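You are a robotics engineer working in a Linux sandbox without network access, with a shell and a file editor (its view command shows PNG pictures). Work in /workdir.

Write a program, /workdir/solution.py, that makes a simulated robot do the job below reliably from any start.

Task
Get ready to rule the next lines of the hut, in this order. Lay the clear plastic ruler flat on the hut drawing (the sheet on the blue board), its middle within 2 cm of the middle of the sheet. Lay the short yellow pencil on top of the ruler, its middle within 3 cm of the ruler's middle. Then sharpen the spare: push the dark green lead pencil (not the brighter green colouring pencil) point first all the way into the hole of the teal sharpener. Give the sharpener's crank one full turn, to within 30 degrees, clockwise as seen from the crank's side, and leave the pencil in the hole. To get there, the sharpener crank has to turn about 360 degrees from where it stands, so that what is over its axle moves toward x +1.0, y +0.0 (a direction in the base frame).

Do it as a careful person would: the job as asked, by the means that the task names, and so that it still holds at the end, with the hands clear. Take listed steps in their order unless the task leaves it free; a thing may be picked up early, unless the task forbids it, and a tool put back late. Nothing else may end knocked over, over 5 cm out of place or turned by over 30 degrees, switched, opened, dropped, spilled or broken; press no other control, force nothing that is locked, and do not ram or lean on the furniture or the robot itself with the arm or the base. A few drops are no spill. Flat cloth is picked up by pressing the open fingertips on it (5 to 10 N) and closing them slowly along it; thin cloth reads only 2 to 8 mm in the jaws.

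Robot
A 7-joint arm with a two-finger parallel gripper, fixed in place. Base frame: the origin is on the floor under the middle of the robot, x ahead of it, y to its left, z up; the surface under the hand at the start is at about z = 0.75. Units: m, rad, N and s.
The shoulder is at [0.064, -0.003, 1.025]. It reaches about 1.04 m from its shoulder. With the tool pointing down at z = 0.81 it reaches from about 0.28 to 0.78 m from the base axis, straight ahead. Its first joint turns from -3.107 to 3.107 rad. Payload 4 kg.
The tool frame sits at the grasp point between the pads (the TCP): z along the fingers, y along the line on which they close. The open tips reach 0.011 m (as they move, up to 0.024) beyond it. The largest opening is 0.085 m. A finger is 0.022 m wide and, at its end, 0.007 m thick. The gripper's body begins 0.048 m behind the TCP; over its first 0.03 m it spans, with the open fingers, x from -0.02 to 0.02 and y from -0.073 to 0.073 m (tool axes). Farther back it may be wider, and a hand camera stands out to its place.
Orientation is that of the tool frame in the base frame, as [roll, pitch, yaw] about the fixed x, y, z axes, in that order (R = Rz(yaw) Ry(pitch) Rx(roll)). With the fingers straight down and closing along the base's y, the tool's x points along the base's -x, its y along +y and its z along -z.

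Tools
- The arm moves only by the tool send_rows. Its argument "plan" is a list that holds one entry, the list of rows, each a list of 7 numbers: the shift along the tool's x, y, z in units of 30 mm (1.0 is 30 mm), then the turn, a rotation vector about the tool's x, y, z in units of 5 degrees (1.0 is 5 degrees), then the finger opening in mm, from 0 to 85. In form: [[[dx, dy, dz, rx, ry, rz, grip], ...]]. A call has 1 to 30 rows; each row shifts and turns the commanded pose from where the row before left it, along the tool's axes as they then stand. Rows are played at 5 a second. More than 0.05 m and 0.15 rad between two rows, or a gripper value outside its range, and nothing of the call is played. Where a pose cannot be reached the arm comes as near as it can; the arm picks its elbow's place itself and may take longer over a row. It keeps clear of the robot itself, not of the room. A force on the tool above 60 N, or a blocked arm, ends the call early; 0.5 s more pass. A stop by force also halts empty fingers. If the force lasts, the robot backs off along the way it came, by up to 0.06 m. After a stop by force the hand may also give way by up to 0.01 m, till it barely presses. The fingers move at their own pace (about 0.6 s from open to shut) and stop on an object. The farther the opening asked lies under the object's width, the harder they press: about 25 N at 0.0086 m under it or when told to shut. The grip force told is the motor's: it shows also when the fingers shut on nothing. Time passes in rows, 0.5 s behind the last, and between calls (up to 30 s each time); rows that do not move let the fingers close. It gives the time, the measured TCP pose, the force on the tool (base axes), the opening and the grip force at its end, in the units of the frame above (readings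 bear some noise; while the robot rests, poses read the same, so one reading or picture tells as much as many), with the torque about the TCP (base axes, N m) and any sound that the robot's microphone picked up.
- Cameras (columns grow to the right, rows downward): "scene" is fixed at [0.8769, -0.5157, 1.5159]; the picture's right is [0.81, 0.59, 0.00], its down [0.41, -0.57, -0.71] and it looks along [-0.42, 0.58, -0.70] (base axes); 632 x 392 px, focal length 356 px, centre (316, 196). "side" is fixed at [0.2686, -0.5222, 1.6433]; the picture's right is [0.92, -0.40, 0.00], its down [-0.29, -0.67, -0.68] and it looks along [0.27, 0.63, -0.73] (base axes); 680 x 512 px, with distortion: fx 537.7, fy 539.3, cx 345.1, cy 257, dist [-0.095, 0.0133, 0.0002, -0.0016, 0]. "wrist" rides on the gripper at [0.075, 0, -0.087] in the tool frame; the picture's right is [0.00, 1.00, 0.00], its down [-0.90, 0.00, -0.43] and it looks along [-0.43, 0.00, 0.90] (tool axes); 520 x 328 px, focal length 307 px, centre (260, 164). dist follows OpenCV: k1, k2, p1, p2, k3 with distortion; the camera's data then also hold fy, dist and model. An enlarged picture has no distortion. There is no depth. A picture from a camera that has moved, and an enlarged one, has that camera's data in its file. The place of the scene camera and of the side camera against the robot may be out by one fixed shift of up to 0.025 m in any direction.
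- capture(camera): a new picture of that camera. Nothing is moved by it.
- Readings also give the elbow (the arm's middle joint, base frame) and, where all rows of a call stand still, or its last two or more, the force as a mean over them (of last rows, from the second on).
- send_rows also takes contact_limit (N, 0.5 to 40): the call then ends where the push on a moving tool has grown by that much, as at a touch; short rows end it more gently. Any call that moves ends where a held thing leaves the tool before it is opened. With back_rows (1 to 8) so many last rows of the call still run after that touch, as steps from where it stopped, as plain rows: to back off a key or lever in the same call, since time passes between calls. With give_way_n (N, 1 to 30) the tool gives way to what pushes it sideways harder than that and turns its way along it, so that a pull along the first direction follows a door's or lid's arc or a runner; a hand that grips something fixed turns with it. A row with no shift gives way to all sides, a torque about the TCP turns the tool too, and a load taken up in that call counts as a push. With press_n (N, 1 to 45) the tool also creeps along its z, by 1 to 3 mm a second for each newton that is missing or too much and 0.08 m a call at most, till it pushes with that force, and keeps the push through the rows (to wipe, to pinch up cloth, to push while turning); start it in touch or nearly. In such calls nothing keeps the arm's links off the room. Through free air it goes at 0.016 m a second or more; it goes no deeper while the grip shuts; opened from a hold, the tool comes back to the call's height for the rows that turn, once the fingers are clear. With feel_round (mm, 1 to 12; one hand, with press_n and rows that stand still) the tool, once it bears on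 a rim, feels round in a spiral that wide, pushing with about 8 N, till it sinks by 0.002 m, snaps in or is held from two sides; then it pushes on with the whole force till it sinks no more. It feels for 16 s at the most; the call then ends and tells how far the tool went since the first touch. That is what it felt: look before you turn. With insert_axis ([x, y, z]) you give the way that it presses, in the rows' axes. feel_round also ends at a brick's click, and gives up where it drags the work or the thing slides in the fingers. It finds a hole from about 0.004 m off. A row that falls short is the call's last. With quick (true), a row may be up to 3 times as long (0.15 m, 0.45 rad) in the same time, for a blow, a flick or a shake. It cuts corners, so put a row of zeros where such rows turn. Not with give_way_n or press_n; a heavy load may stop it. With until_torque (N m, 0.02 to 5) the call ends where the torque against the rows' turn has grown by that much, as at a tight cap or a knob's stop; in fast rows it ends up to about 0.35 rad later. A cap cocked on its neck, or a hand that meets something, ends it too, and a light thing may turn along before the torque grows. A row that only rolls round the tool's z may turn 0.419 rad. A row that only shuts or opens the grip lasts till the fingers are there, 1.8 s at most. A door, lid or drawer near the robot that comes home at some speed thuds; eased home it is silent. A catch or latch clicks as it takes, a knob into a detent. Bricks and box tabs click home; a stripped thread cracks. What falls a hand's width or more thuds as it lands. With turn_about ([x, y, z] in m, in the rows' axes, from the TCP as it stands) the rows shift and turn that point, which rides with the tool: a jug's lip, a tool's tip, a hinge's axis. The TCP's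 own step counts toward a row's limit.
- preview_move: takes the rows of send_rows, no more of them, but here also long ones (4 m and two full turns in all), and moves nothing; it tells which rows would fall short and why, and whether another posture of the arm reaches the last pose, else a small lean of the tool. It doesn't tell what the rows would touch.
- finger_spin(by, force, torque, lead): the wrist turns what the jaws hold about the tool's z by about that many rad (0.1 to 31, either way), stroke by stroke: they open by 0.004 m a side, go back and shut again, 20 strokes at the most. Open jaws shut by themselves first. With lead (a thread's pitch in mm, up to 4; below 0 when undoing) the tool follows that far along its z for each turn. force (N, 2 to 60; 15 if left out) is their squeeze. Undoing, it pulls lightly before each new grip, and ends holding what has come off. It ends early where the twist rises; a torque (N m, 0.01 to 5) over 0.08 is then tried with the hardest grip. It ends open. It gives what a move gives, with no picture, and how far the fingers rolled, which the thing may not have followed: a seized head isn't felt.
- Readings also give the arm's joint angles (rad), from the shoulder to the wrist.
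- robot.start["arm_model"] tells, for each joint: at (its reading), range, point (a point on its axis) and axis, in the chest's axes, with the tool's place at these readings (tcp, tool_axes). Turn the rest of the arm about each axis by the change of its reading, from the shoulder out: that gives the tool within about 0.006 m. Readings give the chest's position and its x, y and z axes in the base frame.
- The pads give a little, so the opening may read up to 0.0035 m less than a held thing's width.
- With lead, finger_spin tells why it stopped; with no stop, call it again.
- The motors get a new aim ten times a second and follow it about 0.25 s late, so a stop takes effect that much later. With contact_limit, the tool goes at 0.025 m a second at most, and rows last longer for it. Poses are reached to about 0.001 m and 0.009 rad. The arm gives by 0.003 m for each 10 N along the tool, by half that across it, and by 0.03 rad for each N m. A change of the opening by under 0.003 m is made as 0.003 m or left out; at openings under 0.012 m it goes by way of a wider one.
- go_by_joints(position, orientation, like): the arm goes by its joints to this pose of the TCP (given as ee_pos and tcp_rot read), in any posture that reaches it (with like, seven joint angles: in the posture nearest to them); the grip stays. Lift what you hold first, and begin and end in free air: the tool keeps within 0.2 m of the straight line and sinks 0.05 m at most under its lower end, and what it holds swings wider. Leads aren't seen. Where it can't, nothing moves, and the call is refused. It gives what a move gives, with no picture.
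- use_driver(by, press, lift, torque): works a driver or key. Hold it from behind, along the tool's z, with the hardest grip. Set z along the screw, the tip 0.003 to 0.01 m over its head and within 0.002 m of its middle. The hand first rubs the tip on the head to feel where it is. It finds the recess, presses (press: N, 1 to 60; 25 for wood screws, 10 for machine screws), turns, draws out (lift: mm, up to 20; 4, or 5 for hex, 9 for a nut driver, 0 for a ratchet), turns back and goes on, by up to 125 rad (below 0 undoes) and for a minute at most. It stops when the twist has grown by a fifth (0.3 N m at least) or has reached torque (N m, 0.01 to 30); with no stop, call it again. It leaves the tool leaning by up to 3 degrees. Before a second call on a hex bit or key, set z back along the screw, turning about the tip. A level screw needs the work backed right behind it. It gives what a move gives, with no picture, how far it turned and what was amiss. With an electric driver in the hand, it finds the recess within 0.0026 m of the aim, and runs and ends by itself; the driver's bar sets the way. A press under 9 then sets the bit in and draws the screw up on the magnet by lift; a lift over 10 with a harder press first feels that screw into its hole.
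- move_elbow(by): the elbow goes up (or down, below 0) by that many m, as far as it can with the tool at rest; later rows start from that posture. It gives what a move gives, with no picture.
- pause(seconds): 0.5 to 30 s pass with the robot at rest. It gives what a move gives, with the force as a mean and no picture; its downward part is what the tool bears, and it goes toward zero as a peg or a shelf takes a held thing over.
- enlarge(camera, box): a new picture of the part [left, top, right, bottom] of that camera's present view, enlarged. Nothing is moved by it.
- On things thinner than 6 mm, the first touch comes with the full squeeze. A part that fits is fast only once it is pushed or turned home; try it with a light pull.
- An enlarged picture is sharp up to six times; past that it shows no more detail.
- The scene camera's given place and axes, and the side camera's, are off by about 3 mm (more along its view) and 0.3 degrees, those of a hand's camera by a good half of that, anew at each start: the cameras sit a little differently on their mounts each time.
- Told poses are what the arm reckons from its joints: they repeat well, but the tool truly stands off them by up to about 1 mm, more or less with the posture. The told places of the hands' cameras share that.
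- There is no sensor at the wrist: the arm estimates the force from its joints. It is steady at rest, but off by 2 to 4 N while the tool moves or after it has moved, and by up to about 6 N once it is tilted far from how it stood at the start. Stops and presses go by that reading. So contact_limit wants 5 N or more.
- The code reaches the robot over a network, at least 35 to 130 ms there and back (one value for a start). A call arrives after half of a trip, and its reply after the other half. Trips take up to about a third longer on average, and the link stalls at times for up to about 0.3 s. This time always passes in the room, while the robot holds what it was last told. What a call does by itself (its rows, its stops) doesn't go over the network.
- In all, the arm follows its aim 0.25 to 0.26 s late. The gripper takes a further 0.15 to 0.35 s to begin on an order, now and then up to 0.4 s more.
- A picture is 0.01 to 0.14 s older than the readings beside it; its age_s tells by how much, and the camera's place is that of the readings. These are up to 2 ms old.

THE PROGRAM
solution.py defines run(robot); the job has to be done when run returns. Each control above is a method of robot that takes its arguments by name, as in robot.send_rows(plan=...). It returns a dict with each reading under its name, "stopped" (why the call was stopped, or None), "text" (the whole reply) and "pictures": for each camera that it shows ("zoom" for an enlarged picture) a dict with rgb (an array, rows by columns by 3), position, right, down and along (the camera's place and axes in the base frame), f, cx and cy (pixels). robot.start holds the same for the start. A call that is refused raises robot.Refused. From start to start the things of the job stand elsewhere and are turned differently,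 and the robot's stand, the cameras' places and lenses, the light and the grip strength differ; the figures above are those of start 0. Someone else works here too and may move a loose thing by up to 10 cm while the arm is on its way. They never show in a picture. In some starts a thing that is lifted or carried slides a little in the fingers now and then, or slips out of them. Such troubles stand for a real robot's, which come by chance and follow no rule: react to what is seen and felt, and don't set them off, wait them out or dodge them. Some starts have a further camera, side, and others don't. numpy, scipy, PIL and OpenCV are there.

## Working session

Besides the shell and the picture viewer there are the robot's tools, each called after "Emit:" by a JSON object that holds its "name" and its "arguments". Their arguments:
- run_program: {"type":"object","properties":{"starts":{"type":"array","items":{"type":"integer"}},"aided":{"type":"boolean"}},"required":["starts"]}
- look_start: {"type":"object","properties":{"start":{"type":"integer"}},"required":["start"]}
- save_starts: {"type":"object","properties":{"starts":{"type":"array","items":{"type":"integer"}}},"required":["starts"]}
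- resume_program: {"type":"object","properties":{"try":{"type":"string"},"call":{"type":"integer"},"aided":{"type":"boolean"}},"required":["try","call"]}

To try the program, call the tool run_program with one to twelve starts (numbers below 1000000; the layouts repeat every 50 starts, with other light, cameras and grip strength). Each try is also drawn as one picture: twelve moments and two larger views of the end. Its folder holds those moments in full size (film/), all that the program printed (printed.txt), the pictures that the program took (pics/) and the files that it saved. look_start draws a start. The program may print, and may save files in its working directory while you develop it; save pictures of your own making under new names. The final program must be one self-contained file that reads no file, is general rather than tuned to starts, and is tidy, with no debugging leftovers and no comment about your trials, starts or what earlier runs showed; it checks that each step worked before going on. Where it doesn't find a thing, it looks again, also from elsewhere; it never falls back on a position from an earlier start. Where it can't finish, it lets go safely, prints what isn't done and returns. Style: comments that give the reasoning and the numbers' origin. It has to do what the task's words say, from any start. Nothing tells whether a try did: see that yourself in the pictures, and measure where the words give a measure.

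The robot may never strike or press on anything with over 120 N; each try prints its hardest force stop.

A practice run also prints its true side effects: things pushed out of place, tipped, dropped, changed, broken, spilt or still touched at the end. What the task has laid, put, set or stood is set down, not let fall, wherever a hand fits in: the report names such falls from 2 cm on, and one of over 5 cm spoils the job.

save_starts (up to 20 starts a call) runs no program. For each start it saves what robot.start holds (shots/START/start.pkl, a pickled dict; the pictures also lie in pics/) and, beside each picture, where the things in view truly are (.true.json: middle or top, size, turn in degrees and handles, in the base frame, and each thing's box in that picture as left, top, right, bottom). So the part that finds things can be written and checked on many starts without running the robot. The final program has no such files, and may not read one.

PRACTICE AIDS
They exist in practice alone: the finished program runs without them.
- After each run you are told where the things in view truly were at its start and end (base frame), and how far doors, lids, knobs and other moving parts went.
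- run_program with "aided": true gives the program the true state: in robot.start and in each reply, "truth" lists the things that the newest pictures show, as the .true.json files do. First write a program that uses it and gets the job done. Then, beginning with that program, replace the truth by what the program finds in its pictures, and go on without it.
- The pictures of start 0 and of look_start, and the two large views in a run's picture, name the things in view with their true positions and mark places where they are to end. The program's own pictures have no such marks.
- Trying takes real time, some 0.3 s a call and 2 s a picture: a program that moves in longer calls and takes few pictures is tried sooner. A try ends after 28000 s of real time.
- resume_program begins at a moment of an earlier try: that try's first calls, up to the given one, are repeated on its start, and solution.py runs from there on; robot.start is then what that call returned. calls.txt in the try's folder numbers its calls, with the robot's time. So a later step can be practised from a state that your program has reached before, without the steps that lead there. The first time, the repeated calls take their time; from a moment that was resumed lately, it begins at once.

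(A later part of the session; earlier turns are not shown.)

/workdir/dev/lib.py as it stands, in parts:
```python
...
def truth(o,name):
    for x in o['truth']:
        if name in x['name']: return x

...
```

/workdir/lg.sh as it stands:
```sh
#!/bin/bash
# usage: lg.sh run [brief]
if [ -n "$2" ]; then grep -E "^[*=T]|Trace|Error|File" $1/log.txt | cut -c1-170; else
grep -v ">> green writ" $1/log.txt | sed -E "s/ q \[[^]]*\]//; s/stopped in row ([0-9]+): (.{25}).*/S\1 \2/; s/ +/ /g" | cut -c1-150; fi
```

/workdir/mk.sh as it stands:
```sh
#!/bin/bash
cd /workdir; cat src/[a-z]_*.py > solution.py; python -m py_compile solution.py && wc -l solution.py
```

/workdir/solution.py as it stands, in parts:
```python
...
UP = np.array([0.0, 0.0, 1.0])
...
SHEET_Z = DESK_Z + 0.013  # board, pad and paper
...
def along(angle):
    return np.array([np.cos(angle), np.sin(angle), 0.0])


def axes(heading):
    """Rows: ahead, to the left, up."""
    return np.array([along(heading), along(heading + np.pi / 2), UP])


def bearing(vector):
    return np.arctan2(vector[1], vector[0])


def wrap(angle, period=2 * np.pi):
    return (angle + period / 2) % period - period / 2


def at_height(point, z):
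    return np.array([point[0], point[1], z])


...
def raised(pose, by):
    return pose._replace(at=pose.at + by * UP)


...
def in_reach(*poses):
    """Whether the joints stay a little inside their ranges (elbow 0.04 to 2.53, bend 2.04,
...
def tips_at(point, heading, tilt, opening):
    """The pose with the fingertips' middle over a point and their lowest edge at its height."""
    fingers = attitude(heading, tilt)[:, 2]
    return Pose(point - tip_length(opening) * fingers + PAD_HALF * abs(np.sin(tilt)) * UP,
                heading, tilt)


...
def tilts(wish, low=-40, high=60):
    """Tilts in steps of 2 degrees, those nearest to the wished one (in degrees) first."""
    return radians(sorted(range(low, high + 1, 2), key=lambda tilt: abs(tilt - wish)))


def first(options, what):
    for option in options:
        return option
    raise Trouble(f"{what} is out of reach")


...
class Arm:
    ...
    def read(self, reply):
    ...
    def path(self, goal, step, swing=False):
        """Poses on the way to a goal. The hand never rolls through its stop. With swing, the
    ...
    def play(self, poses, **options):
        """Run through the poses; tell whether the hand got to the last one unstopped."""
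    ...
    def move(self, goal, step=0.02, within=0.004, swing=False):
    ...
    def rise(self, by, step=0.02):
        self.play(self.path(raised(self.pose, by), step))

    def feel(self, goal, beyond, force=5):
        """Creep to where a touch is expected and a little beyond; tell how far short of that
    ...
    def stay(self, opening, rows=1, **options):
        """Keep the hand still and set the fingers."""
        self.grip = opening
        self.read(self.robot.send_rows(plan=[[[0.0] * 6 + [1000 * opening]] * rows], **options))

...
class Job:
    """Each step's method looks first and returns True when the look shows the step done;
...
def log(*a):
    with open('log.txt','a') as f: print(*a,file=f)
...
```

```bash
cd /workdir && cat src/d_sharp.py; cat dev/inj_ruler.py; cat dev/x1.py; cat br.py; cat seg.sh; ls runs | tail -30
```

```text
# ---------------------------------------------------------------------------- sharpener

def ring(back, radius):
    angles = radians(np.arange(0, 360, 5))
    return np.c_[np.full(72, -back), radius * np.cos(angles), radius * np.sin(angles)]


# Hulls in the sharpener's axes (x out of the hole, from the middle of the metal disc), sized
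# from its outline in pictures: a drum with 3 mm chamfers on a box, and the disc itself.
SHARPENER_BODY = np.vstack([
    ring(0.0056, 0.0306), ring(0.0086, 0.0336), ring(0.0765, 0.0336), ring(0.0795, 0.0306),
    list(product((-0.0078, -0.0773), (-0.0337, 0.0337), [DESK_Z - HOLE_Z]))])
SHARPENER_DISC = np.vstack([ring(0, 0.0197), ring(0.0014, 0.0208)])
SHARPENER_MIDDLE_BACK = 0.043
COMPASS = np.array([along(angle)[:2] for angle in radians(np.arange(0, 360, 7.5))]).T


def teal(picture):
    """The limit goes with the body's own hue, so no colour cast turns pale things teal."""
    red, green, blue = cv2.split(cv2.GaussianBlur(picture.rgb, (0, 0), 0.7))
    level = green + blue + 30
    hue = (np.minimum(green, blue) - red) / level * (np.abs(green - blue) < 0.12 * level)
    mask = hue > max(0.3 * np.percentile(hue, 97), 0.04)
    return cv2.morphologyEx(mask.astype(np.uint8), cv2.MORPH_OPEN, np.ones((3, 3), np.uint8))


def teal_things(picture):
    """Teal patches; from above, the sharpener covers about 60 square centimetres."""
    plan = picture.plan(HOLE_Z - 0.01)
    red, green, blue = cv2.split(plan.log)
    found = []
    for patch in plan.patches((np.minimum(green, blue) - red > 0.3)
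                              & (np.abs(green - blue) < 0.2), 1000):
        whole = plan.clear[cv2.dilate(patch.astype(np.uint8), disc(7)) > 0].all()
        doubt = abs(np.log(patch.sum() / 6000)) / 0.5 + (0 if whole else 1)
        found.append(Sighting(plan.points(patch).mean(axis=0), 0.0, doubt))
    return found


def extent(pixels):
    """How far a shape reaches in 48 directions: this ignores notches and glare within it."""
    return (pixels @ COMPASS).max(axis=0)


def teal_extents(picture):
    """The extents of the largest teal patch and of the holes in it."""
    contours, links = cv2.findContours(teal(picture), cv2.RETR_CCOMP, cv2.CHAIN_APPROX_NONE)
    if not contours:
        raise Trouble("the sharpener is not in the picture")
    areas = [cv2.contourArea(contour) for contour in contours]
    body = int(np.argmax(areas))
    holes = [extent(contour[:, 0]) for contour, link, area in zip(contours, links[0], areas)
             if link[3] == body and area > 500]
    return extent(contours[body][:, 0]), holes


def fit_sharpener(pictures, middle, heading):
    """Fit the hulls to the pictures. Views from opposite sides disagree by twice the error in
    the camera's given place, so that error is fitted too. Returns the disc and the error."""
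    seen = [teal_extents(picture) for picture in pictures]
    start = at_height(middle + SHARPENER_MIDDLE_BACK * along(heading), HOLE_Z)

    def unpack(x):
        return start + np.r_[x[:2], 0] / 1000, heading + radians(x[2]), x[3:] / 1000

    def misses(x):
        place, way, error = unpack(x)
        parts = [x[3:]]  # the mount is out by 2 mm or so: hold the error near that
        for picture, (body, holes) in zip(pictures, seen):
            origin = place - picture.turn @ error
            parts.append(extent(picture.project(origin + SHARPENER_BODY @ axes(way))) - body)
            if (picture.eye - start) @ along(heading) > 0.05:
                rim = extent(picture.project(origin + SHARPENER_DISC @ axes(way)))
                parts.append(min([rim - hole for hole in holes] + [np.full(48, 30.0)], key=norm))
        return np.concatenate(parts)

    fit = least_squares(misses, np.zeros(6), loss="soft_l1", max_nfev=60)
    place, way, error = unpack(fit.x)
    worst = np.median(np.abs(fit.fun[3:]).reshape(-1, 48), axis=1).max()
    return Sighting(place, way, worst / 2.5), error  # a good fit misses by about a pixel


def crank_point(sharpener, angle, back, radius=CRANK_RADIUS):
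    """The angle counts from hanging straight down, clockwise as seen from the crank's side:
    looking along the heading, that takes the lowest point to the left first."""
    offset = [-back, radius * np.sin(angle), -radius * np.cos(angle)]
    return sharpener.middle + offset @ axes(sharpener.heading)


def crank_angle(picture, sharpener):
    """The angle at which the crank's metal arm and black handle hide the teal body."""
    body = np.zeros_like(picture.clear)
    picture.fill(body, sharpener.middle + SHARPENER_BODY @ axes(sharpener.heading), 1)
    body = cv2.erode(body, disc(9)) & picture.clear
    hidden = body & (1 - teal(picture))
    turned = axes(sharpener.heading)

    def overlap(angle):
        crank = np.zeros_like(body)
        hub, elbow = (crank_point(sharpener, angle, CRANK_ARM_BACK, r) for r in (0, CRANK_RADIUS))
        end = crank_point(sharpener, angle, HANDLE_BACK + 0.015)
        for ends, radius in (((hub, elbow), 0.005), ((elbow, end), HANDLE_WIDTH / 2)):
            picture.fill(crank, np.vstack([at + ring(0, radius) @ turned for at in ends]), 1)
        crank &= body
        return 2 * np.count_nonzero(crank & hidden) - np.count_nonzero(crank)

    return max(radians(np.arange(-180, 180, 3)), key=overlap)



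_move=Arm.move; DROPS=[]
def mv(self,goal,step=0.02,within=0.004,swing=False):
    if swing and self.held_width and self.held_width>0.02 and DROPS:
        want=DROPS.pop(0); P=self.path(goal,step/4,True)
        def out(p):
            o=np.abs(offset_from(JOB.sheet,p.at+0.064*along(p.heading)))-SHEET_HALF
            return o.max()
        p=next((p for p in P if out(p)<want),P[-1]); log('* DROP',want)
        _move(self,p,step,0.004,True); self.held_width=None; self.stay(0.045); self.stay(0.0); raise Trouble('injected slip')
    return _move(self,goal,step,within,swing)
Arm.move=mv
def _run(robot):
    rng=np.random.default_rng(int(abs(robot.start['ee_pos'][0])*1e4))
    job=Job(robot); job.persist(job.get_bearings,'sheet'); job.persist(job.measure_sharpener,'sharpener')
    DROPS.extend([rng.uniform(0.075,0.11),rng.uniform(-0.03,0.05)])
    log('TROUBLE RESULT',job.persist(job.lay_ruler,'ruler',9))
    for k in range(3):
        if job.ruler is None: break
        r=job.find_ruler(); job.ruler=None
        try: job.shift_ruler(r,job.sheet.middle-0.05*along(bearing(job.sheet.middle)+rng.uniform(-1.5,1.5)),r.heading)
        except Trouble: job.let_go()
        log('TROUBLE RESULT',job.persist(job.lay_ruler,'ruler',5))

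def _run(robot):
    global JOB
    job=Job(robot); arm=job.arm; T=lambda n:next(v for k,(v,t) in robot.truth.items() if n in k)
    def state(tag): log('TROUBLE',tag,*[f"{n} {np.array(T(n)[0])*1000} {T(n)[1]}" for n in ('ruler','drawing','pad','board')],[t for k,(v,t) in robot.truth.items() if 'drawing' in k][0].get('open'))
    state('start')
    for mode,n,way,step in (('pos',0.0003,1,0.004),('pos',0.0008,-1,0.004),('press',3,1,0.004),('press',5,-1,0.01),('press',7,1,0.01),('press',5,0,0.01),('press',5,2,0.004)):
        c,h=np.array(T('ruler')[0]),radians(T('ruler')[1]); h=wrap(h-0.6,np.pi)+0.6
        p=first((p for p in (tips_at(at_height(c,SHEET_Z+0.002),h,t,0.008) for t in tilts(2)) if in_reach(raised(p,0.03),p._replace(at=p.at+0.035*along(h)))),"x"); log("TROUBLE tilt",np.degrees(p.tilt)); arm.grip=0.008
        arm.move(raised(p,0.03),0.02); arm.move(raised(p,0.008),within=0.002); arm.feel(p,0.004); state('touched')
        d=0.03*along(h+way*np.pi/2)
        if mode=='pos': arm.play(arm.path(p._replace(at=arm.at-n*UP),step)); arm.play(arm.path(p._replace(at=arm.at+d),step))
        else: arm.stay(0.008,2,press_n=n); arm.play(arm.path(p._replace(at=arm.at+d),step),press_n=n)
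        arm.rise(0.02,0.007); state(f'{mode} {n} asked {d*1000}')
"""compact story of runs"""
import sys,re
for r in sys.argv[1:]:
    out=[]; n='0'
    for l in open(r+'/log.txt'):
        m=re.match(r'  (\d+) ',l)
        if m: n=m[1]
        l=l.strip()
        if l.startswith('* '):
            k=l[2:]
            if k in('survey','slide_ruler','carry_ruler','shift_ruler','take_pencil','turn_crank','measure_sharpener'): out.append(k.split('_')[0])
        elif l.startswith('TROUBLE'): out.append(f'!!{n}:{l[8:40]}')
        elif l.startswith('= find'):
            m=re.search(r'= find (\w+).*doubt (\S+)(?: err \[(.*)\] (\S+))?',l); 
            e=[float(x) for x in m[3].split()] if m[3] else [0,0]
            bad=float(m[2])>0.8 or (m[1]!='sheet' and (abs(e[1])>2.5 or abs(e[0])>(8 if m[1]=='yellow' else 3.5)))
            out.append(m[1][:2]+(f'@{n}({m[2]} {e})' if bad else ''))
        elif l.startswith('= green_out'): out.append('out='+(f'{float(l.split()[-1])*1000:.0f}' if 'None' not in l else f'None@{n}'))
        elif 'Traceback' in l: out.append('CRASH')
        elif m and re.search(r'stopped',l) and 'conta=' not in l: out.append(f'STOP{n}:'+l[l.index('stopped')+11:][:34])
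        elif m and 'reach' in l: out.append(f'reach{n}')
    print(r[5:],' '.join(out))
#!/bin/bash
# seg.sh run from to : log between calls
./lg.sh runs/$1 | awk -v a=$2 -v b=$3 '/^ [0-9]+ /{n=$1} n>=a && n<=b' | cut -c1-${4:-125}
017_start109
017_start113
017_start124
017_start126
017_start132
017_start137
017_start138
017_start145
017_start146
018_start0
018_start19
019_start0
019_start19
020_start204
020_start209
020_start212
020_start224
020_start230
020_start232
020_start238
020_start241
020_start246
020_start248
021_start200
021_start205
021_start209
021_start213
021_start224
022_start213
023_start213
```

```bash
cd /workdir && python br.py runs/019* runs/020* 2>/dev/null | cut -c1-420; grep -l "slipped" runs/*/log.txt | wc -l; for f in runs/0*/log.txt; do awk -v f=$f '/^\* /{s=$2} /slipped/{print f, s}' $f; done
```

```text
019_start0 survey sh measure sh ru slide !!36:ruler it is no longer where it w ru slide !!46:ruler it is no longer where it w ru@51(0.75 [-0.6, -2.6]) slide ru slide ru carry !!72:ruler it is no longer where it w ru@77(0.96 [2.5, -1.1]) carry ru sh ye take ye@118(0.67 [8.8, 0.9]) gr take out=-49 turn turn out=-49
019_start19 survey sh measure sh ru slide !!38:ruler it is no longer where it w ru slide ru carry ru sh ye take ye gr take !!125:green pencil the pencil does not gr take !!133:green pencil it is no longer whe gr take !!167:green pencil the pencil does not gr take !!198:green pencil the pencil does not gr take out=-50 turn turn out=-50
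020_start204 survey sh measure sh ru slide ru slide !!45:it is no longer where it was ru slide ru carry ru sh ye take STOP91:row 10: the held thing left the to !!91:it slipped out of the fingers ye take STOP106:row 13: the held thing left the to !!106:it slipped out of the fingers ye take ye@133(0.68 [8.1, 2.1]) gr take out=-48 turn turn ru sh ye out=-50
020_start209 survey sh measure sh ru slide ru carry STOP49:row 19: the held thing left the to !!49:it slipped out of the fingers ru@55(0.84 [1.8, -1.0]) sh ru sh ye take ye@95(0.57 [8.7, 2.0]) gr take out=-49 turn turn ru sh ye@141(0.62 [8.4, 1.9]) out=-49
020_start212 survey sh measure sh ru slide !!37:it is no longer where it was ru@42(0.89 [-1.2, -1.9]) slide ru slide ru carry ru sh ye take ye gr take out=-49 turn turn survey !!189:the ruler is not to be seen survey !!234:the ruler is not to be seen ru@240(0.99 [1.7, -0.7]) sh ye out=-49
020_start224 survey sh measure sh ru slide ru slide ru slide ru carry ru sh ye take ye gr take STOP113:row 24: the held thing left the to !!113:it slipped out of the fingers gr take out=-50 turn turn ru sh ye out=-50
020_start230 survey sh measure sh ru slide ru slide ru slide ru slide ru slide ru slide ru slide ru slide ru slide ru slide ru slide ru slide ru carry ru sh ye take ye gr take out=-50 turn turn ru sh ye out=-49
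020_start232 survey sh measure sh !!32:the sharpener's hole cannot be m measure sh ru slide ru slide ru slide ru carry ru sh ye take !!91:it is no longer where it was ye take ye gr take out=-50 turn turn ru sh ye out=-49
020_start238 survey sh measure sh ru@33(0.67 [5.7, -1.3]) slide ru slide ru carry ru sh ye take STOP80:row 12: the held thing left the to !!80:it slipped out of the fingers ye@86(0.64 [9.3, 1.8]) take ye@106(0.59 [9.1, 1.4]) gr take STOP119:row 13: the held thing left the to !!119:it slipped out of the fingers gr take out=None@148 survey gr@176(0.59 [22.6, 4.8]) take !!179:it is no longer where it was survey gr@212(0
020_start241 survey sh measure sh ru slide !!36:it is no longer where it was ru@42(0.96 [-51.2, -0.3]) slide !!45:it is no longer where it was ru@50(0.80 [-21.6, -1.4]) slide !!53:it is no longer where it was ru slide ru carry ru sh ye take ye gr take !!127:it slipped out of the fingers out=-49 turn turn ru sh ye out=-49
020_start246 survey sh measure sh ru slide ru slide ru slide ru slide ru carry ru sh ye take STOP97:row 1: the force on the tool passe !!98:it slipped out of the fingers ye take ye@122(0.68 [9.0, 2.6]) gr take out=-50 turn turn ru sh ye@170(0.64 [9.2, 2.4]) out=-50
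020_start248 survey sh measure sh ru slide ru slide ru carry ru sh ye take ye@92(0.67 [-8.6, -1.2]) gr take STOP105:row 17: the held thing left the to !!105:it slipped out of the fingers gr take out=-49 turn turn ru sh ye@159(0.59 [-8.6, -1.4]) out=-49
8
runs/020_start204/log.txt take_pencil
runs/020_start204/log.txt take_pencil
runs/020_start209/log.txt carry_ruler
runs/020_start224/log.txt take_pencil
runs/020_start238/log.txt take_pencil
runs/020_start238/log.txt take_pencil
runs/020_start241/log.txt take_pencil
runs/020_start246/log.txt take_pencil
runs/020_start248/log.txt take_pencil
runs/021_start213/log.txt DROP
```

```bash
cd /workdir && grep TROUBLE runs/023_start213/log.txt | cut -c1-230; cat lg.sh; python - <<'E'
import pickle,glob
d=pickle.load(open(sorted(glob.glob('runs/021_start213/p*.pkl'))[-1],'rb'))
for t in d['truth']:
    if any(k in t['name'] for k in ('ruler','drawing','pad','board','sheet')): print({k:v for k,v in t.items() if k!='box'})
E
```

```text
TROUBLE start ruler [656. 547. 764.] 32.0 drawing [655. 550. 763.] None pad [660. 548. 761.] 93.0 board [668. 549. 755.] 91.0 None
TROUBLE tilt 22.0
TROUBLE touched ruler [657. 548. 764.] 32.0 drawing [655. 550. 763.] None pad [660. 548. 761.] 93.0 board [668. 549. 755.] 91.0 None
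TROUBLE pos 0.0003 asked [-15.8976  25.4414   0.    ] ruler [640. 572. 765.] 33.0 drawing [645. 563. 764.] None pad [660. 548. 761.] 93.0 board [668. 549. 755.] 91.0 None
TROUBLE tilt 24.000000000000004
TROUBLE touched ruler [640. 573. 764.] 33.0 drawing [645. 563. 764.] None pad [660. 548. 761.] 93.0 board [668. 549. 755.] 91.0 None
TROUBLE pos 0.0008 asked [ 16.3392 -25.1601   0.    ] ruler [655. 548. 764.] 34.0 drawing [653. 547. 764.] None pad [660. 548. 761.] 93.0 board [668. 549. 755.] 91.0 None
TROUBLE tilt 22.0
TROUBLE touched ruler [656. 548. 764.] 34.0 drawing [654. 547. 763.] None pad [660. 548. 761.] 93.0 board [668. 549. 755.] 91.0 None
TROUBLE press 3 asked [-16.7758  24.8711   0.    ] ruler [642. 568. 764.] 30.0 drawing [645. 560. 763.] None pad [660. 548. 761.] 93.0 board [668. 549. 755.] 91.0 None
TROUBLE tilt 24.000000000000004
TROUBLE touched ruler [644. 568. 764.] 30.0 drawing [645. 560. 763.] None pad [660. 548. 761.] 93.0 board [668. 549. 755.] 91.0 None
TROUBLE press 5 asked [ 15.     -25.9808   0.    ] ruler [658. 543. 765.] 30.0 drawing [655. 543. 764.] None pad [660. 548. 761.] 93.0 board [668. 549. 755.] 91.0 None
TROUBLE tilt 22.0
TROUBLE touched ruler [659. 543. 764.] 30.0 drawing [655. 543. 764.] None pad [660. 548. 761.] 93.0 board [668. 549. 755.] 91.0 None
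TROUBLE press 7 asked [-15.      25.9808   0.    ] ruler [645. 565. 765.] 29.0 drawing [644. 558. 764.] None pad [660. 548. 761.] 93.0 board [668. 549. 755.] 91.0 None
TROUBLE tilt 24.000000000000004
TROUBLE touched ruler [645. 566. 764.] 29.0 drawing [644. 557. 764.] None pad [660. 548. 761.] 93.0 board [668. 549. 755.] 91.0 None
TROUBLE press 5 asked [26.2386 14.5443  0.    ] ruler [669. 577. 766.] 29.0 drawing [667. 568. 764.] None pad [660. 548. 761.] 93.0 board [668. 549. 755.] 91.0 None
TROUBLE tilt 28.0
TROUBLE touched ruler [671. 578. 764.] 29.0 drawing [667. 569. 764.] None pad [660. 548. 761.] 93.0 board [668. 549. 755.] 91.0 None
TROUBLE press 5 asked [-26.2386 -14.5443   0.    ] ruler [645. 563. 765.] 30.0 drawing [647. 557. 764.] None pad [659. 548. 761.] 93.0 board [668. 549. 755.] 91.0 None
#!/bin/bash
# usage: lg.sh run [brief]
if [ -n "$2" ]; then grep -E "^[*=T]|Trace|Error|File" $1/log.txt | cut -c1-170; else
grep -v ">> green writ" $1/log.txt | sed -E "s/ q \[[^]]*\]//; s/stopped in row ([0-9]+): (.{25}).*/S\1 \2/; s/ +/ /g" | cut -c1-150; fi
{'name': 'clear ruler', 'centre': [0.617, 0.567, 0.766], 'size': [0.157, 0.028, 0.002], 'yaw': 48.0, 'tilt': 174, 'foot_top_z': [0.763, 0.769]}
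{'name': 'green writing pad', 'top': [0.619, 0.577, 0.763], 'size': [0.3, 0.22], 'yaw': -89.0}
{'name': 'drawing of the hut', 'centre': [0.615, 0.571, 0.766], 'corners': [[0.723, 0.717, 0.763], [0.516, 0.716, 0.771], [0.504, 0.428, 0.772], [0.714, 0.42, 0.763]], 'top_z': 0.774, 'own_corners': [[0.714, 0.42, 0.763], [0.723, 0.717, 0.763], [0.516, 0.716, 0.771], [0.504, 0.428, 0.772]], 'lies_open': 1.0}
{'name': 'green writing pad', 'centre': [0.619, 0.577, 0.761], 'size': [0.29, 0.208, 0.003], 'yaw': 94.0, 'tilt': 0, 'foot_top_z': [0.76, 0.763]}
{'name': 'blue lap board', 'centre': [0.668, 0.549, 0.755], 'size': [0.31, 0.227, 0.01], 'yaw': 91.0, 'tilt': 0, 'foot_top_z': [0.75, 0.76]}
```

```bash
cd /workdir && cat > dev/x2.py <<'E'

def _run(robot):
    global JOB
    job=Job(robot); arm=job.arm; T=lambda n:next(v for k,(v,t) in robot.truth.items() if n in k)
    def state(tag): log('TROUBLE',tag,*[f"{n} {np.array(T(n)[0])*1000} {T(n)[1]}" for n in ('ruler','drawing')],'tilt',T('ruler')[2],'top',[t for k,(v,t) in robot.truth.items() if 'drawing' in k][0].get('top_z'))
    state('start')
    tilt=radians(24)
    def RH():
        c,h=np.array(T('ruler')[0]),radians(T('ruler')[1]); return c,wrap(h-0.6,np.pi)+0.6
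    def touch(pt,h,tag):
        p=tips_at(at_height(pt,SHEET_Z),h,tilt,0.008); arm.grip=0.008
        arm.move(raised(p,0.02),0.02); arm.move(raised(p,0.008),within=0.002); s=arm.feel(p,0.004); z=arm.at[2]; f=robot.o['contact_force'][2]
        log('TROUBLE touch',tag,round(s*1000,2),'F',round(f,1)); arm.rise(0.008,0.004); return p._replace(at=at_height(p.at,z))
    c,h=RH()
    for k in range(2): touch(c-0.03*k*along(h),h,'ruler')
    for d in (0.035,-0.035): touch(c+d*along(h+np.pi/2),h,'paper side')
    touch(c-0.1*along(h),h,'paper end')
    state('after touches')
    for dz,way in ((0.0004,1),(0.0008,-1),(0.0012,1),(0.0016,-1),(0.002,1)):
        c,h=RH(); p=touch(c,h,'ruler'); d=along(h+way*np.pi/2)
        a=p._replace(at=p.at-0.031*d-dz*UP)
        arm.move(raised(a,0.008),0.01); arm.move(a,0.003,within=0.0002); log('TROUBLE z err',(arm.at-a.at)*1000)
        arm.play(arm.path(a._replace(at=a.at+0.035*d),0.004)); log('TROUBLE z err',(arm.at-a.at)[2]*1000)
        arm.rise(0.015,0.005); state(f'push {dz} asked {d[:2]*29}')
E
./mk.sh; cat dev/x2.py >> solution.py
```

```text
1390 solution.py
```

Emit:
{"name": "resume_program", "arguments": {"try": "021_start213", "call": 117, "aided": true}}

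```text
start 213: the program ran to its end; ended at 289 s after 83 calls; force stops 0; side effects: none; picture: runs/024_start213/film.png
truly, at the start (base frame, m): clear ruler middle [0.311, 0.396, 0.751], turned 0.0 degrees; green writing pad top [0.66, 0.548, 0.763], turned -90.0 degrees; short yellow pencil middle [0.284, 0.5, 0.754], turned -90.0 degrees; green soft lead pencil middle [0.466, 0.32, 0.754], turned 68.0 degrees; hole of the pencil sharpener top [0.65, -0.146, 0.824], turned -90.0 degrees; sharpener crank middle [0.65, -0.197, 0.8], turned to 0.0 degrees (shut 0.0, open 360.0)
truly, at the end (base frame, m): clear ruler middle [0.632, 0.583, 0.764], turned 30.0 degrees; green writing pad top [0.656, 0.554, 0.763], turned -90.0 degrees; short yellow pencil middle [0.284, 0.5, 0.754], turned -90.0 degrees; green soft lead pencil middle [0.466, 0.32, 0.754], turned 68.0 degrees; hole of the pencil sharpener top [0.65, -0.146, 0.824], turned -90.0 degrees; sharpener crank middle [0.65, -0.197, 0.8], turned to 0.0 degrees (shut 0.0, open 360.0); green writing pad middle [0.656, 0.554, 0.761], turned 93.0 degrees; drawing of the hut middle [0.642, 0.571, 0.763], its own corners [[0.751, 0.425, 0.763], [0.743, 0.722, 0.763], [0.533, 0.716, 0.763], [0.541, 0.42, 0.763]], 100% lying open; blue lap board middle [0.668, 0.549, 0.755], turned 91.0 degrees; white eraser middle [0.58, 0.295, 0.756], turned -65.0 degrees; blank sheet of paper middle [0.915, 0.52, 0.75], its own corners [[0.806, 0.666, 0.75], [0.814, 0.369, 0.75], [1.024, 0.374, 0.75], [1.016, 0.671, 0.75]], 100% lying open; protractor middle [0.686, 0.247, 0.751], turned -98.0 degrees; dish of green paint middle [0.89, 0.765, 0.759], turned -90.0 degrees; dish of red paint middle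 [0.85, 0.825, 0.759], turned -90.0 degrees; art brush middle [0.605, 0.95, 0.755], turned -88.0 degrees; watercolour box middle [0.705, 0.935, 0.757], turned -90.0 degrees
truly, parts that move: sharpener crank turns from 0 (shut) to 360 (open) degrees: 0 at the start, 0 to 0 on the way, 0 at the end; lamp shade turns from -50 (shut) to 50 (open) degrees: -0 at the start, -0 to -0 on the way, -0 at the end
```

```bash
cd /workdir && grep TROUBLE runs/024_start213/log.txt | cut -c9-170
```

```text
start ruler [656. 547. 764.] 32.0 drawing [655. 550. 763.] None tilt 0 top 0.763
touch ruler 1.8 F 1.6
touch ruler 1.83 F 0.0
touch paper side 0.67 F 1.9
touch paper side 0.78 F 4.0
touch paper end 0.97 F 1.1
after touches ruler [650. 547. 764.] 34.0 drawing [653. 550. 763.] None tilt 0 top 0.763
touch ruler 1.91 F 0.4
z err [ 0.1578 -0.4412  0.3   ]
z err -0.500000000000056
push 0.0004 asked [-16.2166  24.0421] ruler [637. 576. 764.] 32.0 drawing [648. 555. 763.] None tilt 0 top 0.765
touch ruler 2.01 F 4.8
z err [-0.4941 -0.3166  0.1   ]
z err 2.9000000000000137
push 0.0008 asked [ 15.3677 -24.5934] ruler [652. 546. 764.] 32.0 drawing [659. 543. 763.] None tilt 0 top 0.763
touch ruler 2.02 F 1.6
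z err [-0.0491  0.1624  0.2   ]
z err 0.0
push 0.0012 asked [-15.3677  24.5934] ruler [636. 574. 764.] 36.0 drawing [638. 570. 763.] None tilt 0 top 0.763
touch ruler 1.82 F 2.1
z err [ 0.6187 -0.0418  0.3   ]
z err 0.500000000000056
push 0.0016 asked [ 17.0458 -23.4615] ruler [652. 549. 764.] 29.0 drawing [658. 543. 763.] None tilt 0 top 0.763
touch ruler 2.01 F 1.2
z err [0.0087 0.1458 0.8   ]
z err 0.7000000000000339
push 0.002 asked [-14.0595  25.364 ] ruler [632. 583. 764.] 30.0 drawing [642. 571. 763.] None tilt 0 top 0.763
```

```bash
cd /workdir && cat > dev/x2.py <<'E'

def _run(robot):
    global JOB
    job=Job(robot); arm=job.arm; T=lambda n:next(v for k,(v,t) in robot.truth.items() if n in k)
    def P(): return np.array(T('ruler')[0])*1000,np.array(T('drawing')[0])*1000,T('ruler')[1]
    tilt=radians(24)
    def RH():
        c,h=np.array(T('ruler')[0]),radians(T('ruler')[1]); return c,wrap(h-0.6,np.pi)+0.6
    def touch(pt,h,tag):
        p=tips_at(at_height(pt,SHEET_Z),h,tilt,0.008); arm.grip=0.008
        arm.move(raised(p,0.02),0.02); arm.move(raised(p,0.008),within=0.002); s=arm.feel(raised(p,0.002),0.004); z=arm.at[2]
        arm.rise(0.008,0.004); return p._replace(at=at_height(p.at,z)),s
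    for dz,way in ((-0.0003,1),(-0.0003,-1),(0.0002,1),(0.0002,-1),(-0.0003,2),(-0.0003,0),(0.0002,2),(0.0002,0)):
        s0=P(); c,h=RH(); p,s=touch(c,h,'ruler'); s1=P(); c,h=RH(); p=p._replace(at=at_height(tips_at(c,h,tilt,0.008).at,p.at[2]),heading=h); d=along(h+way*np.pi/2)
        edge=0.014+0.011 if way%2 else 0.078+(-0.008 if way==0 else 0.010)
        a=p._replace(at=p.at-(edge+0.010)*d-dz*UP)
        arm.move(raised(a,0.008),0.02); arm.move(a,0.003,within=0.0002); errs=[(arm.at-a.at)[2]]
        for k in range(1,8):
            arm.play(arm.path(a._replace(at=a.at+0.005*k*d),0.003)); errs.append((arm.at-a.at)[2])
        arm.rise(0.015,0.005); s2=P(); f=lambda v:(v@axes(bearing(d)).T)[:2].round(0)
        log('TROUBLE',f'dz {dz*1000} way {way} touch {s*1000:.1f} moved',f(s1[0]-s0[0]),'push: ruler',f(s2[0]-s1[0]),s2[2]-s1[2],'paper',f(s2[1]-s1[1]),'z',(np.array(errs)*1000).round(1))
E
./mk.sh; cat dev/x2.py >> solution.py
```

```text
1390 solution.py
```

Emit:
{"name": "resume_program", "arguments": {"try": "021_start213", "call": 117, "aided": true}}

```text
start 213: the program crashed; ended at 262 s after 74 calls; force stops 0; side effects: none; picture: runs/025_start213/film.png
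truly, at the start (base frame, m): clear ruler middle [0.311, 0.396, 0.751], turned 0.0 degrees; green writing pad top [0.66, 0.548, 0.763], turned -90.0 degrees; short yellow pencil middle [0.284, 0.5, 0.754], turned -90.0 degrees; green soft lead pencil middle [0.466, 0.32, 0.754], turned 68.0 degrees; hole of the pencil sharpener top [0.65, -0.146, 0.824], turned -90.0 degrees; sharpener crank middle [0.65, -0.197, 0.8], turned to 0.0 degrees (shut 0.0, open 360.0)
truly, at the end (base frame, m): clear ruler middle [0.651, 0.533, 0.764], turned 7.0 degrees; green writing pad top [0.66, 0.548, 0.763], turned -90.0 degrees; short yellow pencil middle [0.284, 0.5, 0.754], turned -90.0 degrees; green soft lead pencil middle [0.466, 0.32, 0.754], turned 68.0 degrees; hole of the pencil sharpener top [0.65, -0.146, 0.824], turned -90.0 degrees; sharpener crank middle [0.65, -0.197, 0.8], turned to 0.0 degrees (shut 0.0, open 360.0); blue lap board middle [0.668, 0.549, 0.755], turned 91.0 degrees; green writing pad middle [0.66, 0.548, 0.761], turned 93.0 degrees; drawing of the hut middle [0.655, 0.527, 0.765], its own corners [[0.709, 0.353, 0.765], [0.801, 0.635, 0.762], [0.601, 0.7, 0.764], [0.51, 0.418, 0.761]], 100% lying open; blank sheet of paper middle [0.915, 0.52, 0.75], its own corners [[0.806, 0.666, 0.75], [0.814, 0.369, 0.75], [1.024, 0.374, 0.75], [1.016, 0.671, 0.75]], 100% lying open; white eraser middle [0.58, 0.295, 0.756], turned -65.0 degrees; protractor middle [0.686, 0.247, 0.751], turned -98.0 degrees; dish of green paint middle [0.89, 0.765, 0.759], turned -90.0 degrees; dish of red paint middle [0.85, 0.825, 0.759], turned -90.0 degrees; dish of blue paint middle [0.925, 0.835, 0.759], turned -90.0 degrees; red coloured pencil middle [0.785,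 0.169, 0.758], turned 89.0 degrees
truly, parts that move: sharpener crank turns from 0 (shut) to 360 (open) degrees: 0 at the start, 0 to 0 on the way, 0 at the end; lamp shade turns from -50 (shut) to 50 (open) degrees: -0 at the start, -0 to -0 on the way, -0 at the end
Traceback (most recent call last):
  File "solution.py", line 1388, in run
    try: _run(Spy(robot))
         ~~~~^^^^^^^^^^^^
  File "solution.py", line 1407, in _run
    arm.move(raised(a,0.008),0.02); arm.move(a,0.003,within=0.0002); errs=[(arm.at-a.at)[2]]
    ~~~~~~~~^^^^^^^^^^^^^^^^^^^^^^
  File "solution.py", line 700, in move
    raise Trouble("the arm cannot get where it should")
<run_path>.Trouble: the arm cannot get where it should
```

```bash
cd /workdir && grep TROUBLE runs/025_start213/log.txt | cut -c9-190
```

```text
dz -0.3 way 1 touch -0.2 moved [-1.  1.] push: ruler [ 8. -0.] -4.0 paper [ 2. -0.] z [ 0.1  0.8 -0.5 -0.1  0.3 -0.3  0.6  0.1]
dz -0.3 way -1 touch -0.3 moved [-0. -1.] push: ruler [10. -2.] -2.0 paper [ 7. -2.] z [-0.2 -0.2 -0.1 -0.1  0.2 -0.1 -0.2  0. ]
dz 0.2 way 1 touch -0.2 moved [-9.  2.] push: ruler [23. -4.] -3.0 paper [24. -3.] z [ 0.1 -0.4  0.1  0.6 -0.3 -0.3  0.6 -0.3]
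dz 0.2 way -1 touch -0.5 moved [ 1. -0.] push: ruler [26. -6.] -13.0 paper [28. -7.] z [-0.4 -0.4  1.3 -0.5  0.1 -0.1  0.3 -0.1]
the arm cannot get where it should
```

```bash
cd /workdir && cat > dev/x3.py <<'E'

def _run(robot):
    global JOB
    job=Job(robot); arm=job.arm; T=lambda n:next(v for k,(v,t) in robot.truth.items() if n in k)
    D=lambda:[t for k,(v,t) in robot.truth.items() if 'drawing' in k][0]
    def P(): return np.array(T('ruler')[0])*1000,np.array(T('drawing')[0])*1000,T('ruler')[1]
    def RH():
        c,h=np.array(T('ruler')[0]),radians(T('ruler')[1]); return c,wrap(h-0.6,np.pi)+0.6
    home=RH()[0]
    for k,(op,dz,to,pr) in enumerate(TRIALS):
        s0=P(); c,h=RH(); c=at_height(c,SHEET_Z)+0.001*(-1)**k*along(h+np.pi/2)
        p=first((p for p in (tips_at(c,h,t,op) for t in tilts(2)) if in_reach(raised(p,0.03))),"x"); arm.grip=op
        try:
            arm.move(raised(p,0.02),0.02); arm.move(raised(p,0.006),0.005,within=0.0005); s=arm.feel(raised(p,0.001),0.004)
            if dz: arm.move(p._replace(at=at_height(p.at,arm.at[2]+dz)),within=0.0003)
            z=(arm.at-p.at)[2]; s1=P()
            if pr: arm.stay(op,2,press_n=pr)
            arm.stay(to); w=arm.opening; r1=T('ruler'); top=D().get('top_z')
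            arm.rise(0.012,0.003); r2=T('ruler'); w2=arm.opening
            arm.move(p._replace(at=at_height(p.at+(home-c)+0.012*(-1)**k*along(h+0.7),arm.at[2]),heading=radians(35)),0.008); r3=T('ruler')
            arm.feel(raised(arm.pose,-0.009),0.0); arm.stay(0.036); arm.rise(0.02,0.007)
        except Trouble: arm.stay(0.04); arm.rise(0.02); continue
        s2=P()
        log('TROUBLE',f'op {op} dz {dz} to {to} pr {pr} tilt {np.degrees(p.tilt):.0f} z {z*1000:.1f} w {w*1000:.1f} {w2*1000:.1f} top {top} ruler z',*[f'{r[0][2]}/{r[2]}' for r in (r1,r2,r3,T('ruler'))],'paper',(s2[1]-s0[1]).round(0),D().get('top_z'))
TRIALS=[(0.031,0,0.0255,0),(0.031,0,0.0,0),(0.031,0.0005,0.0255,0),(0.031,0,0.0255,3),(0.031,0,0.0,3),(0.034,0,0.0245,0),(0.034,0.0005,0.025,0),(0.031,0,0.0245,0)]
E
./mk.sh; cat dev/x3.py >> solution.py
```

```text
1390 solution.py
```

Emit:
{"name": "resume_program", "arguments": {"try": "021_start213", "call": 117, "aided": true}}

```text
start 213: the program ran to its end; ended at 302 s after 102 calls; force stops 0; side effects: none; picture: runs/026_start213/film.png
truly, at the start (base frame, m): clear ruler middle [0.311, 0.396, 0.751], turned 0.0 degrees; green writing pad top [0.66, 0.548, 0.763], turned -90.0 degrees; short yellow pencil middle [0.284, 0.5, 0.754], turned -90.0 degrees; green soft lead pencil middle [0.466, 0.32, 0.754], turned 68.0 degrees; hole of the pencil sharpener top [0.65, -0.146, 0.824], turned -90.0 degrees; sharpener crank middle [0.65, -0.197, 0.8], turned to 0.0 degrees (shut 0.0, open 360.0)
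truly, at the end (base frame, m): clear ruler middle [0.652, 0.537, 0.764], turned 34.0 degrees; green writing pad top [0.665, 0.562, 0.763], turned -91.0 degrees; short yellow pencil middle [0.284, 0.5, 0.754], turned -90.0 degrees; green soft lead pencil middle [0.466, 0.32, 0.754], turned 68.0 degrees; hole of the pencil sharpener top [0.65, -0.146, 0.824], turned -90.0 degrees; sharpener crank middle [0.65, -0.197, 0.8], turned to 0.0 degrees (shut 0.0, open 360.0); drawing of the hut middle [0.642, 0.549, 0.765], its own corners [[0.774, 0.424, 0.763], [0.716, 0.715, 0.763], [0.51, 0.674, 0.765], [0.569, 0.383, 0.764]], 100% lying open; green writing pad middle [0.665, 0.562, 0.761], turned 92.0 degrees; blue lap board middle [0.668, 0.549, 0.755], turned 91.0 degrees; white eraser middle [0.58, 0.295, 0.756], turned -65.0 degrees; blank sheet of paper middle [0.915, 0.52, 0.75], its own corners [[0.806, 0.666, 0.75], [0.814, 0.369, 0.75], [1.024, 0.374, 0.75], [1.016, 0.671, 0.75]], 100% lying open; protractor middle [0.686, 0.247, 0.751], turned -98.0 degrees; dish of green paint middle [0.89, 0.765, 0.759], turned -90.0 degrees; dish of red paint middle [0.85, 0.825, 0.759], turned -90.0 degrees; red coloured pencil middle [0.785, 0.169, 0.758], turned 89.0 degrees; even-sided set square middle [0.683, 0.114, 0.751], turned -86.0 degrees
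truly, parts that move: sharpener crank turns from 0 (shut) to 360 (open) degrees: 0 at the start, 0 to 0 on the way, 0 at the end; lamp shade turns from -50 (shut) to 50 (open) degrees: -0 at the start, -0 to -0 on the way, -0 at the end
```

```bash
cd /workdir && grep TROUBLE runs/026_start213/log.txt | cut -c9-200
```

```text
op 0.031 dz 0 to 0.0255 pr 0 tilt 18 z 1.2 w 23.7 26.8 top 0.763 ruler z 0.771/146 0.764/180 0.764/180 0.764/180 paper [ 2. -4.  0.] 0.763
op 0.031 dz 0 to 0.0 pr 0 tilt 18 z 1.1 w 7.5 3.9 top 0.764 ruler z 0.771/143 0.774/126 0.776/103 0.776/115 paper [-9.  2.  0.] 0.763
op 0.031 dz 0.0005 to 0.0255 pr 0 tilt 16 z 1.2 w 27.6 27.6 top 0.763 ruler z 0.766/177 0.775/178 0.775/178 0.764/180 paper [ 2. -5.  0.] 0.763
op 0.031 dz 0 to 0.0255 pr 3 tilt 18 z 1.2 w 27.6 27.6 top 0.763 ruler z 0.766/177 0.777/177 0.777/178 0.764/180 paper [-1.  2.  0.] 0.763
op 0.031 dz 0 to 0.0 pr 3 tilt 16 z 1.3 w 5.7 2.9 top 0.77 ruler z 0.77/147 0.774/127 0.773/133 0.765/175 paper [12. 16.  1.] 0.769
op 0.034 dz 0 to 0.0245 pr 0 tilt 18 z 1.1 w 23.1 22.9 top 0.771 ruler z 0.765/176 0.765/175 0.765/175 0.765/176 paper [-3. -1.  1.] 0.77
op 0.034 dz 0.0005 to 0.025 pr 0 tilt 18 z 2.1 w 25.2 25.2 top 0.776 ruler z 0.764/176 0.764/178 0.764/178 0.764/178 paper [-1.  0.  0.] 0.774
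op 0.031 dz 0 to 0.0245 pr 0 tilt 18 z 1.0 w 27.6 27.6 top 0.773 ruler z 0.765/179 0.772/179 0.773/179 0.764/179 paper [-15. -11.   0.] 0.774
```

```bash
cd /workdir && python - <<'E'
s=open('dev/x3.py').read()
s=s.replace("for k,(op,dz,to,pr) in enumerate(TRIALS):","for k,(op,dz,to,pr,off) in enumerate(TRIALS):").replace("+0.001*(-1)**k*along(h+np.pi/2)","+off*along(h+np.pi/2)").replace("f'op {op} dz","f'off {off} op {op} dz")
s=s[:s.index('TRIALS=[')]+"TRIALS=[(0.033,0,to,pr,off) for off in (0,0.0015,-0.0015) for to,pr in ((0.0268,0),(0.026,0),(0.0268,3),(0.026,3))]\n"
s=s.replace("arm.rise(0.012,0.003); r2","if w<0.0272: arm.stay(op); arm.rise(0.02,0.007); log('TROUBLE',f'off {off} to {to} pr {pr} z {z*1000:.1f} FAIL w {w*1000:.1f}',r1[0][2],r1[2],top,'then',T('ruler')[2],D().get('top_z')); continue\n            arm.rise(0.012,0.003); r2")
open('dev/x3.py','w').write(s)
E
./mk.sh; cat dev/x3.py >> solution.py
```

```text
1390 solution.py
```

Emit:
{"name": "resume_program", "arguments": {"try": "021_start213", "call": 117, "aided": true}}

```text
start 213: the program ran to its end; ended at 335 s after 122 calls; force stops 0; side effects: none; picture: runs/027_start213/film.png
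truly, at the start (base frame, m): clear ruler middle [0.311, 0.396, 0.751], turned 0.0 degrees; green writing pad top [0.66, 0.548, 0.763], turned -90.0 degrees; short yellow pencil middle [0.284, 0.5, 0.754], turned -90.0 degrees; green soft lead pencil middle [0.466, 0.32, 0.754], turned 68.0 degrees; hole of the pencil sharpener top [0.65, -0.146, 0.824], turned -90.0 degrees; sharpener crank middle [0.65, -0.197, 0.8], turned to 0.0 degrees (shut 0.0, open 360.0)
truly, at the end (base frame, m): clear ruler middle [0.698, 0.569, 0.764], turned 29.0 degrees; green writing pad top [0.659, 0.549, 0.763], turned -90.0 degrees; short yellow pencil middle [0.284, 0.5, 0.754], turned -90.0 degrees; green soft lead pencil middle [0.466, 0.32, 0.754], turned 68.0 degrees; hole of the pencil sharpener top [0.65, -0.146, 0.824], turned -90.0 degrees; sharpener crank middle [0.65, -0.197, 0.8], turned to 0.0 degrees (shut 0.0, open 360.0); green writing pad middle [0.659, 0.549, 0.761], turned 93.0 degrees; blue lap board middle [0.668, 0.549, 0.755], turned 91.0 degrees; drawing of the hut middle [0.644, 0.55, 0.763], its own corners [[0.766, 0.415, 0.763], [0.73, 0.71, 0.763], [0.522, 0.685, 0.763], [0.558, 0.39, 0.763]], 100% lying open; blank sheet of paper middle [0.915, 0.52, 0.75], its own corners [[0.806, 0.666, 0.75], [0.814, 0.369, 0.75], [1.024, 0.374, 0.75], [1.016, 0.671, 0.75]], 100% lying open; white eraser middle [0.58, 0.295, 0.756], turned -65.0 degrees; dish of green paint middle [0.89, 0.765, 0.759], turned -90.0 degrees; protractor middle [0.686, 0.247, 0.751], turned -98.0 degrees; dish of red paint middle [0.85, 0.825, 0.759], turned -90.0 degrees; dish of blue paint middle [0.925, 0.835, 0.759], turned -90.0 degrees; watercolour box middle [0.705, 0.935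, 0.757], turned -90.0 degrees
truly, parts that move: sharpener crank turns from 0 (shut) to 360 (open) degrees: 0 at the start, 0 to 0 on the way, 0 at the end; lamp shade turns from -50 (shut) to 50 (open) degrees: -0 at the start, -0 to -0 on the way, -0 at the end
```

```bash
cd /workdir && grep TROUBLE runs/027_start213/log.txt | cut -c9-200
```

```text
off 0 to 0.0268 pr 0 z 1.0 FAIL w 25.5 0.765 4 0.765 then 0 0.766
off 0 to 0.026 pr 0 z 1.3 FAIL w 25.5 0.772 35 0.763 then 0 0.763
off 0 op 0.033 dz 0 to 0.0268 pr 3 tilt 18 z 1.2 w 31.2 26.0 top 0.763 ruler z 0.764/0 0.777/85 0.768/158 0.764/180 paper [1. 1. 0.] 0.763
off 0 op 0.033 dz 0 to 0.026 pr 3 tilt 20 z 1.0 w 27.6 27.6 top 0.763 ruler z 0.765/177 0.773/179 0.764/180 0.764/180 paper [-2.  1.  0.] 0.763
off 0.0015 to 0.0268 pr 0 z 1.4 FAIL w 24.7 0.777 81 0.763 then 81 0.763
off 0.0015 op 0.033 dz 0 to 0.026 pr 0 tilt 24 z 1.4 w 35.9 26.0 top 0.763 ruler z 0.764/180 0.764/180 0.764/180 0.764/180 paper [0. 1. 0.] 0.763
off 0.0015 op 0.033 dz 0 to 0.0268 pr 3 tilt 28 z 1.2 w 28.1 26.5 top 0.767 ruler z 0.768/179 0.764/180 0.764/180 0.764/180 paper [-2. -4.  0.] 0.763
off 0.0015 to 0.026 pr 3 z 0.9 FAIL w 26.0 0.766 167 0.766 then 180 0.763
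off -0.0015 op 0.033 dz 0 to 0.0268 pr 0 tilt 26 z 1.0 w 27.3 27.3 top 0.763 ruler z 0.764/180 0.764/180 0.764/180 0.764/180 paper [ 0. -1.  0.] 0.763
off -0.0015 to 0.026 pr 0 z 1.3 FAIL w 26.8 0.764 180 0.763 then 180 0.763
off -0.0015 op 0.033 dz 0 to 0.0268 pr 3 tilt 26 z 1.3 w 27.3 24.7 top 0.767 ruler z 0.764/180 0.764/180 0.764/180 0.764/180 paper [-2.  1.  0.] 0.765
off -0.0015 to 0.026 pr 3 z 1.1 FAIL w 25.5 0.775 52 0.763 then 0 0.763
```

```bash
cd /workdir && cat > dev/x4.py <<'E'

def _run(robot):
    global JOB
    job=Job(robot); arm=job.arm; T=lambda n:next(v for k,(v,t) in robot.truth.items() if n in k)
    D=lambda:[t for k,(v,t) in robot.truth.items() if 'drawing' in k][0]
    def P(): return np.array(T('ruler')[0])*1000,np.array(T('drawing')[0])*1000,T('ruler')[1]
    def RH():
        c,h=np.array(T('ruler')[0]),radians(T('ruler')[1]); b=bearing(c); return c,wrap(h-b,np.pi)+b
    home,h0=RH()
    for k,(dz,to) in enumerate(TRIALS):
        s0=P(); c,h=RH(); c=at_height(c,SHEET_Z)
        p=first((p for p in (tips_at(c,h,t,0.028) for t in tilts(0)) if in_reach(raised(p,0.03))),"x"); arm.grip=0.028
        try:
            q=p._replace(at=p.at+0.04*along(h+np.pi/2))
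            arm.move(raised(q,0.02),0.02); arm.move(raised(q,0.006),0.005,within=0.0005); s=arm.feel(raised(q,0.001),0.004); z0=arm.at[2]
            arm.rise(0.008,0.004); arm.grip=0.036; arm.move(raised(p,0.008),0.01)
            arm.move(p._replace(at=at_height(p.at,z0+dz)),0.003,within=0.0002)
            z=arm.at[2]-z0
            arm.stay(0.030); arm.stay(to); w=arm.opening; r1=T('ruler'); top=D().get('top_z')
            arm.rise(0.008,0.003); r2=T('ruler'); w2=arm.opening
            arm.move(p._replace(at=at_height(p.at+(home-c)+0.012*(-1)**k*along(h+0.7),arm.at[2]),heading=h0),0.008); r3=T('ruler')
            arm.rise(-0.006,0.003); arm.stay(0.036); arm.rise(0.02,0.007)
        except Trouble: arm.stay(0.04); arm.rise(0.02); continue
        s2=P()
        log('TROUBLE',f'dz {dz} to {to} tilt {np.degrees(p.tilt):.0f} touch {(z0-p.at[2])*1000:.1f} z {z*1000:.1f} w {w*1000:.1f} {w2*1000:.1f} top {top} ruler z',*[f'{r[0][2]}/{r[2]}' for r in (r1,r2,r3,T('ruler'))],'paper',(s2[1]-s0[1]).round(0),D().get('top_z'))
TRIALS=[(dz,to) for to in (0.026,0.0268,0.025) for dz in (0.0009,0.0006,0.0003)]
E
./mk.sh; cat dev/x4.py >> solution.py
```

```text
1390 solution.py
```

Emit:
{"name": "resume_program", "arguments": {"try": "021_start213", "call": 117, "aided": true}}

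```text
start 213: the program ran to its end; ended at 331 s after 127 calls; force stops 0; side effects: none; picture: runs/028_start213/film.png
truly, at the start (base frame, m): clear ruler middle [0.311, 0.396, 0.751], turned 0.0 degrees; green writing pad top [0.66, 0.548, 0.763], turned -90.0 degrees; short yellow pencil middle [0.284, 0.5, 0.754], turned -90.0 degrees; green soft lead pencil middle [0.466, 0.32, 0.754], turned 68.0 degrees; hole of the pencil sharpener top [0.65, -0.146, 0.824], turned -90.0 degrees; sharpener crank middle [0.65, -0.197, 0.8], turned to 0.0 degrees (shut 0.0, open 360.0)
truly, at the end (base frame, m): clear ruler middle [0.671, 0.556, 0.764], turned 14.0 degrees; green writing pad top [0.66, 0.548, 0.763], turned -90.0 degrees; short yellow pencil middle [0.284, 0.5, 0.754], turned -90.0 degrees; green soft lead pencil middle [0.466, 0.32, 0.754], turned 68.0 degrees; hole of the pencil sharpener top [0.65, -0.146, 0.824], turned -90.0 degrees; sharpener crank middle [0.65, -0.197, 0.8], turned to 0.0 degrees (shut 0.0, open 360.0); drawing of the hut middle [0.66, 0.549, 0.763], its own corners [[0.763, 0.399, 0.763], [0.766, 0.696, 0.763], [0.556, 0.698, 0.763], [0.553, 0.401, 0.763]], 100% lying open; green writing pad middle [0.66, 0.548, 0.761], turned 93.0 degrees; blue lap board middle [0.668, 0.549, 0.755], turned 91.0 degrees; blank sheet of paper middle [0.915, 0.52, 0.75], its own corners [[0.806, 0.666, 0.75], [0.814, 0.369, 0.75], [1.024, 0.374, 0.75], [1.016, 0.671, 0.75]], 100% lying open; white eraser middle [0.58, 0.295, 0.756], turned -65.0 degrees; dish of green paint middle [0.89, 0.765, 0.759], turned -90.0 degrees; dish of red paint middle [0.85, 0.825, 0.759], turned -90.0 degrees; protractor middle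 [0.686, 0.247, 0.751], turned -98.0 degrees; watercolour box middle [0.705, 0.935, 0.757], turned -90.0 degrees; art brush middle [0.605, 0.95, 0.755], turned -88.0 degrees
truly, parts that move: sharpener crank turns from 0 (shut) to 360 (open) degrees: 0 at the start, 0 to 0 on the way, 0 at the end; lamp shade turns from -50 (shut) to 50 (open) degrees: -0 at the start, -0 to -0 on the way, -0 at the end
```

```bash
cd /workdir && grep TROUBLE runs/028_start213/log.txt | cut -c9-200
```

```text
dz 0.0009 to 0.026 tilt 18 touch 1.0 z 1.4 w 25.5 25.5 top 0.763 ruler z 0.764/1 0.764/0 0.764/0 0.764/0 paper [ 0. -1.  0.] 0.763
dz 0.0006 to 0.026 tilt 18 touch 1.1 z 0.7 w 25.5 25.5 top 0.763 ruler z 0.764/0 0.764/0 0.764/0 0.764/0 paper [0. 0. 0.] 0.764
dz 0.0003 to 0.026 tilt 18 touch 1.2 z 1.0 w 25.5 25.5 top 0.763 ruler z 0.764/0 0.764/0 0.764/0 0.764/0 paper [-1.  0.  0.] 0.763
dz 0.0009 to 0.0268 tilt 20 touch 0.9 z 1.1 w 26.8 26.8 top 0.763 ruler z 0.764/0 0.764/0 0.764/0 0.764/0 paper [1. 1. 0.] 0.763
dz 0.0006 to 0.0268 tilt 20 touch 0.6 z 1.3 w 26.8 26.8 top 0.763 ruler z 0.764/179 0.764/180 0.764/180 0.764/180 paper [ 1. -2.  0.] 0.763
dz 0.0003 to 0.0268 tilt 22 touch 1.1 z 0.1 w 27.3 26.8 top 0.763 ruler z 0.765/179 0.764/180 0.764/180 0.764/180 paper [3. 2. 0.] 0.763
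dz 0.0009 to 0.025 tilt 22 touch 1.2 z 0.9 w 24.7 24.7 top 0.763 ruler z 0.764/180 0.764/179 0.764/179 0.764/180 paper [ 1. -1.  0.] 0.763
the arm cannot get where it should
the arm cannot get where it should
```

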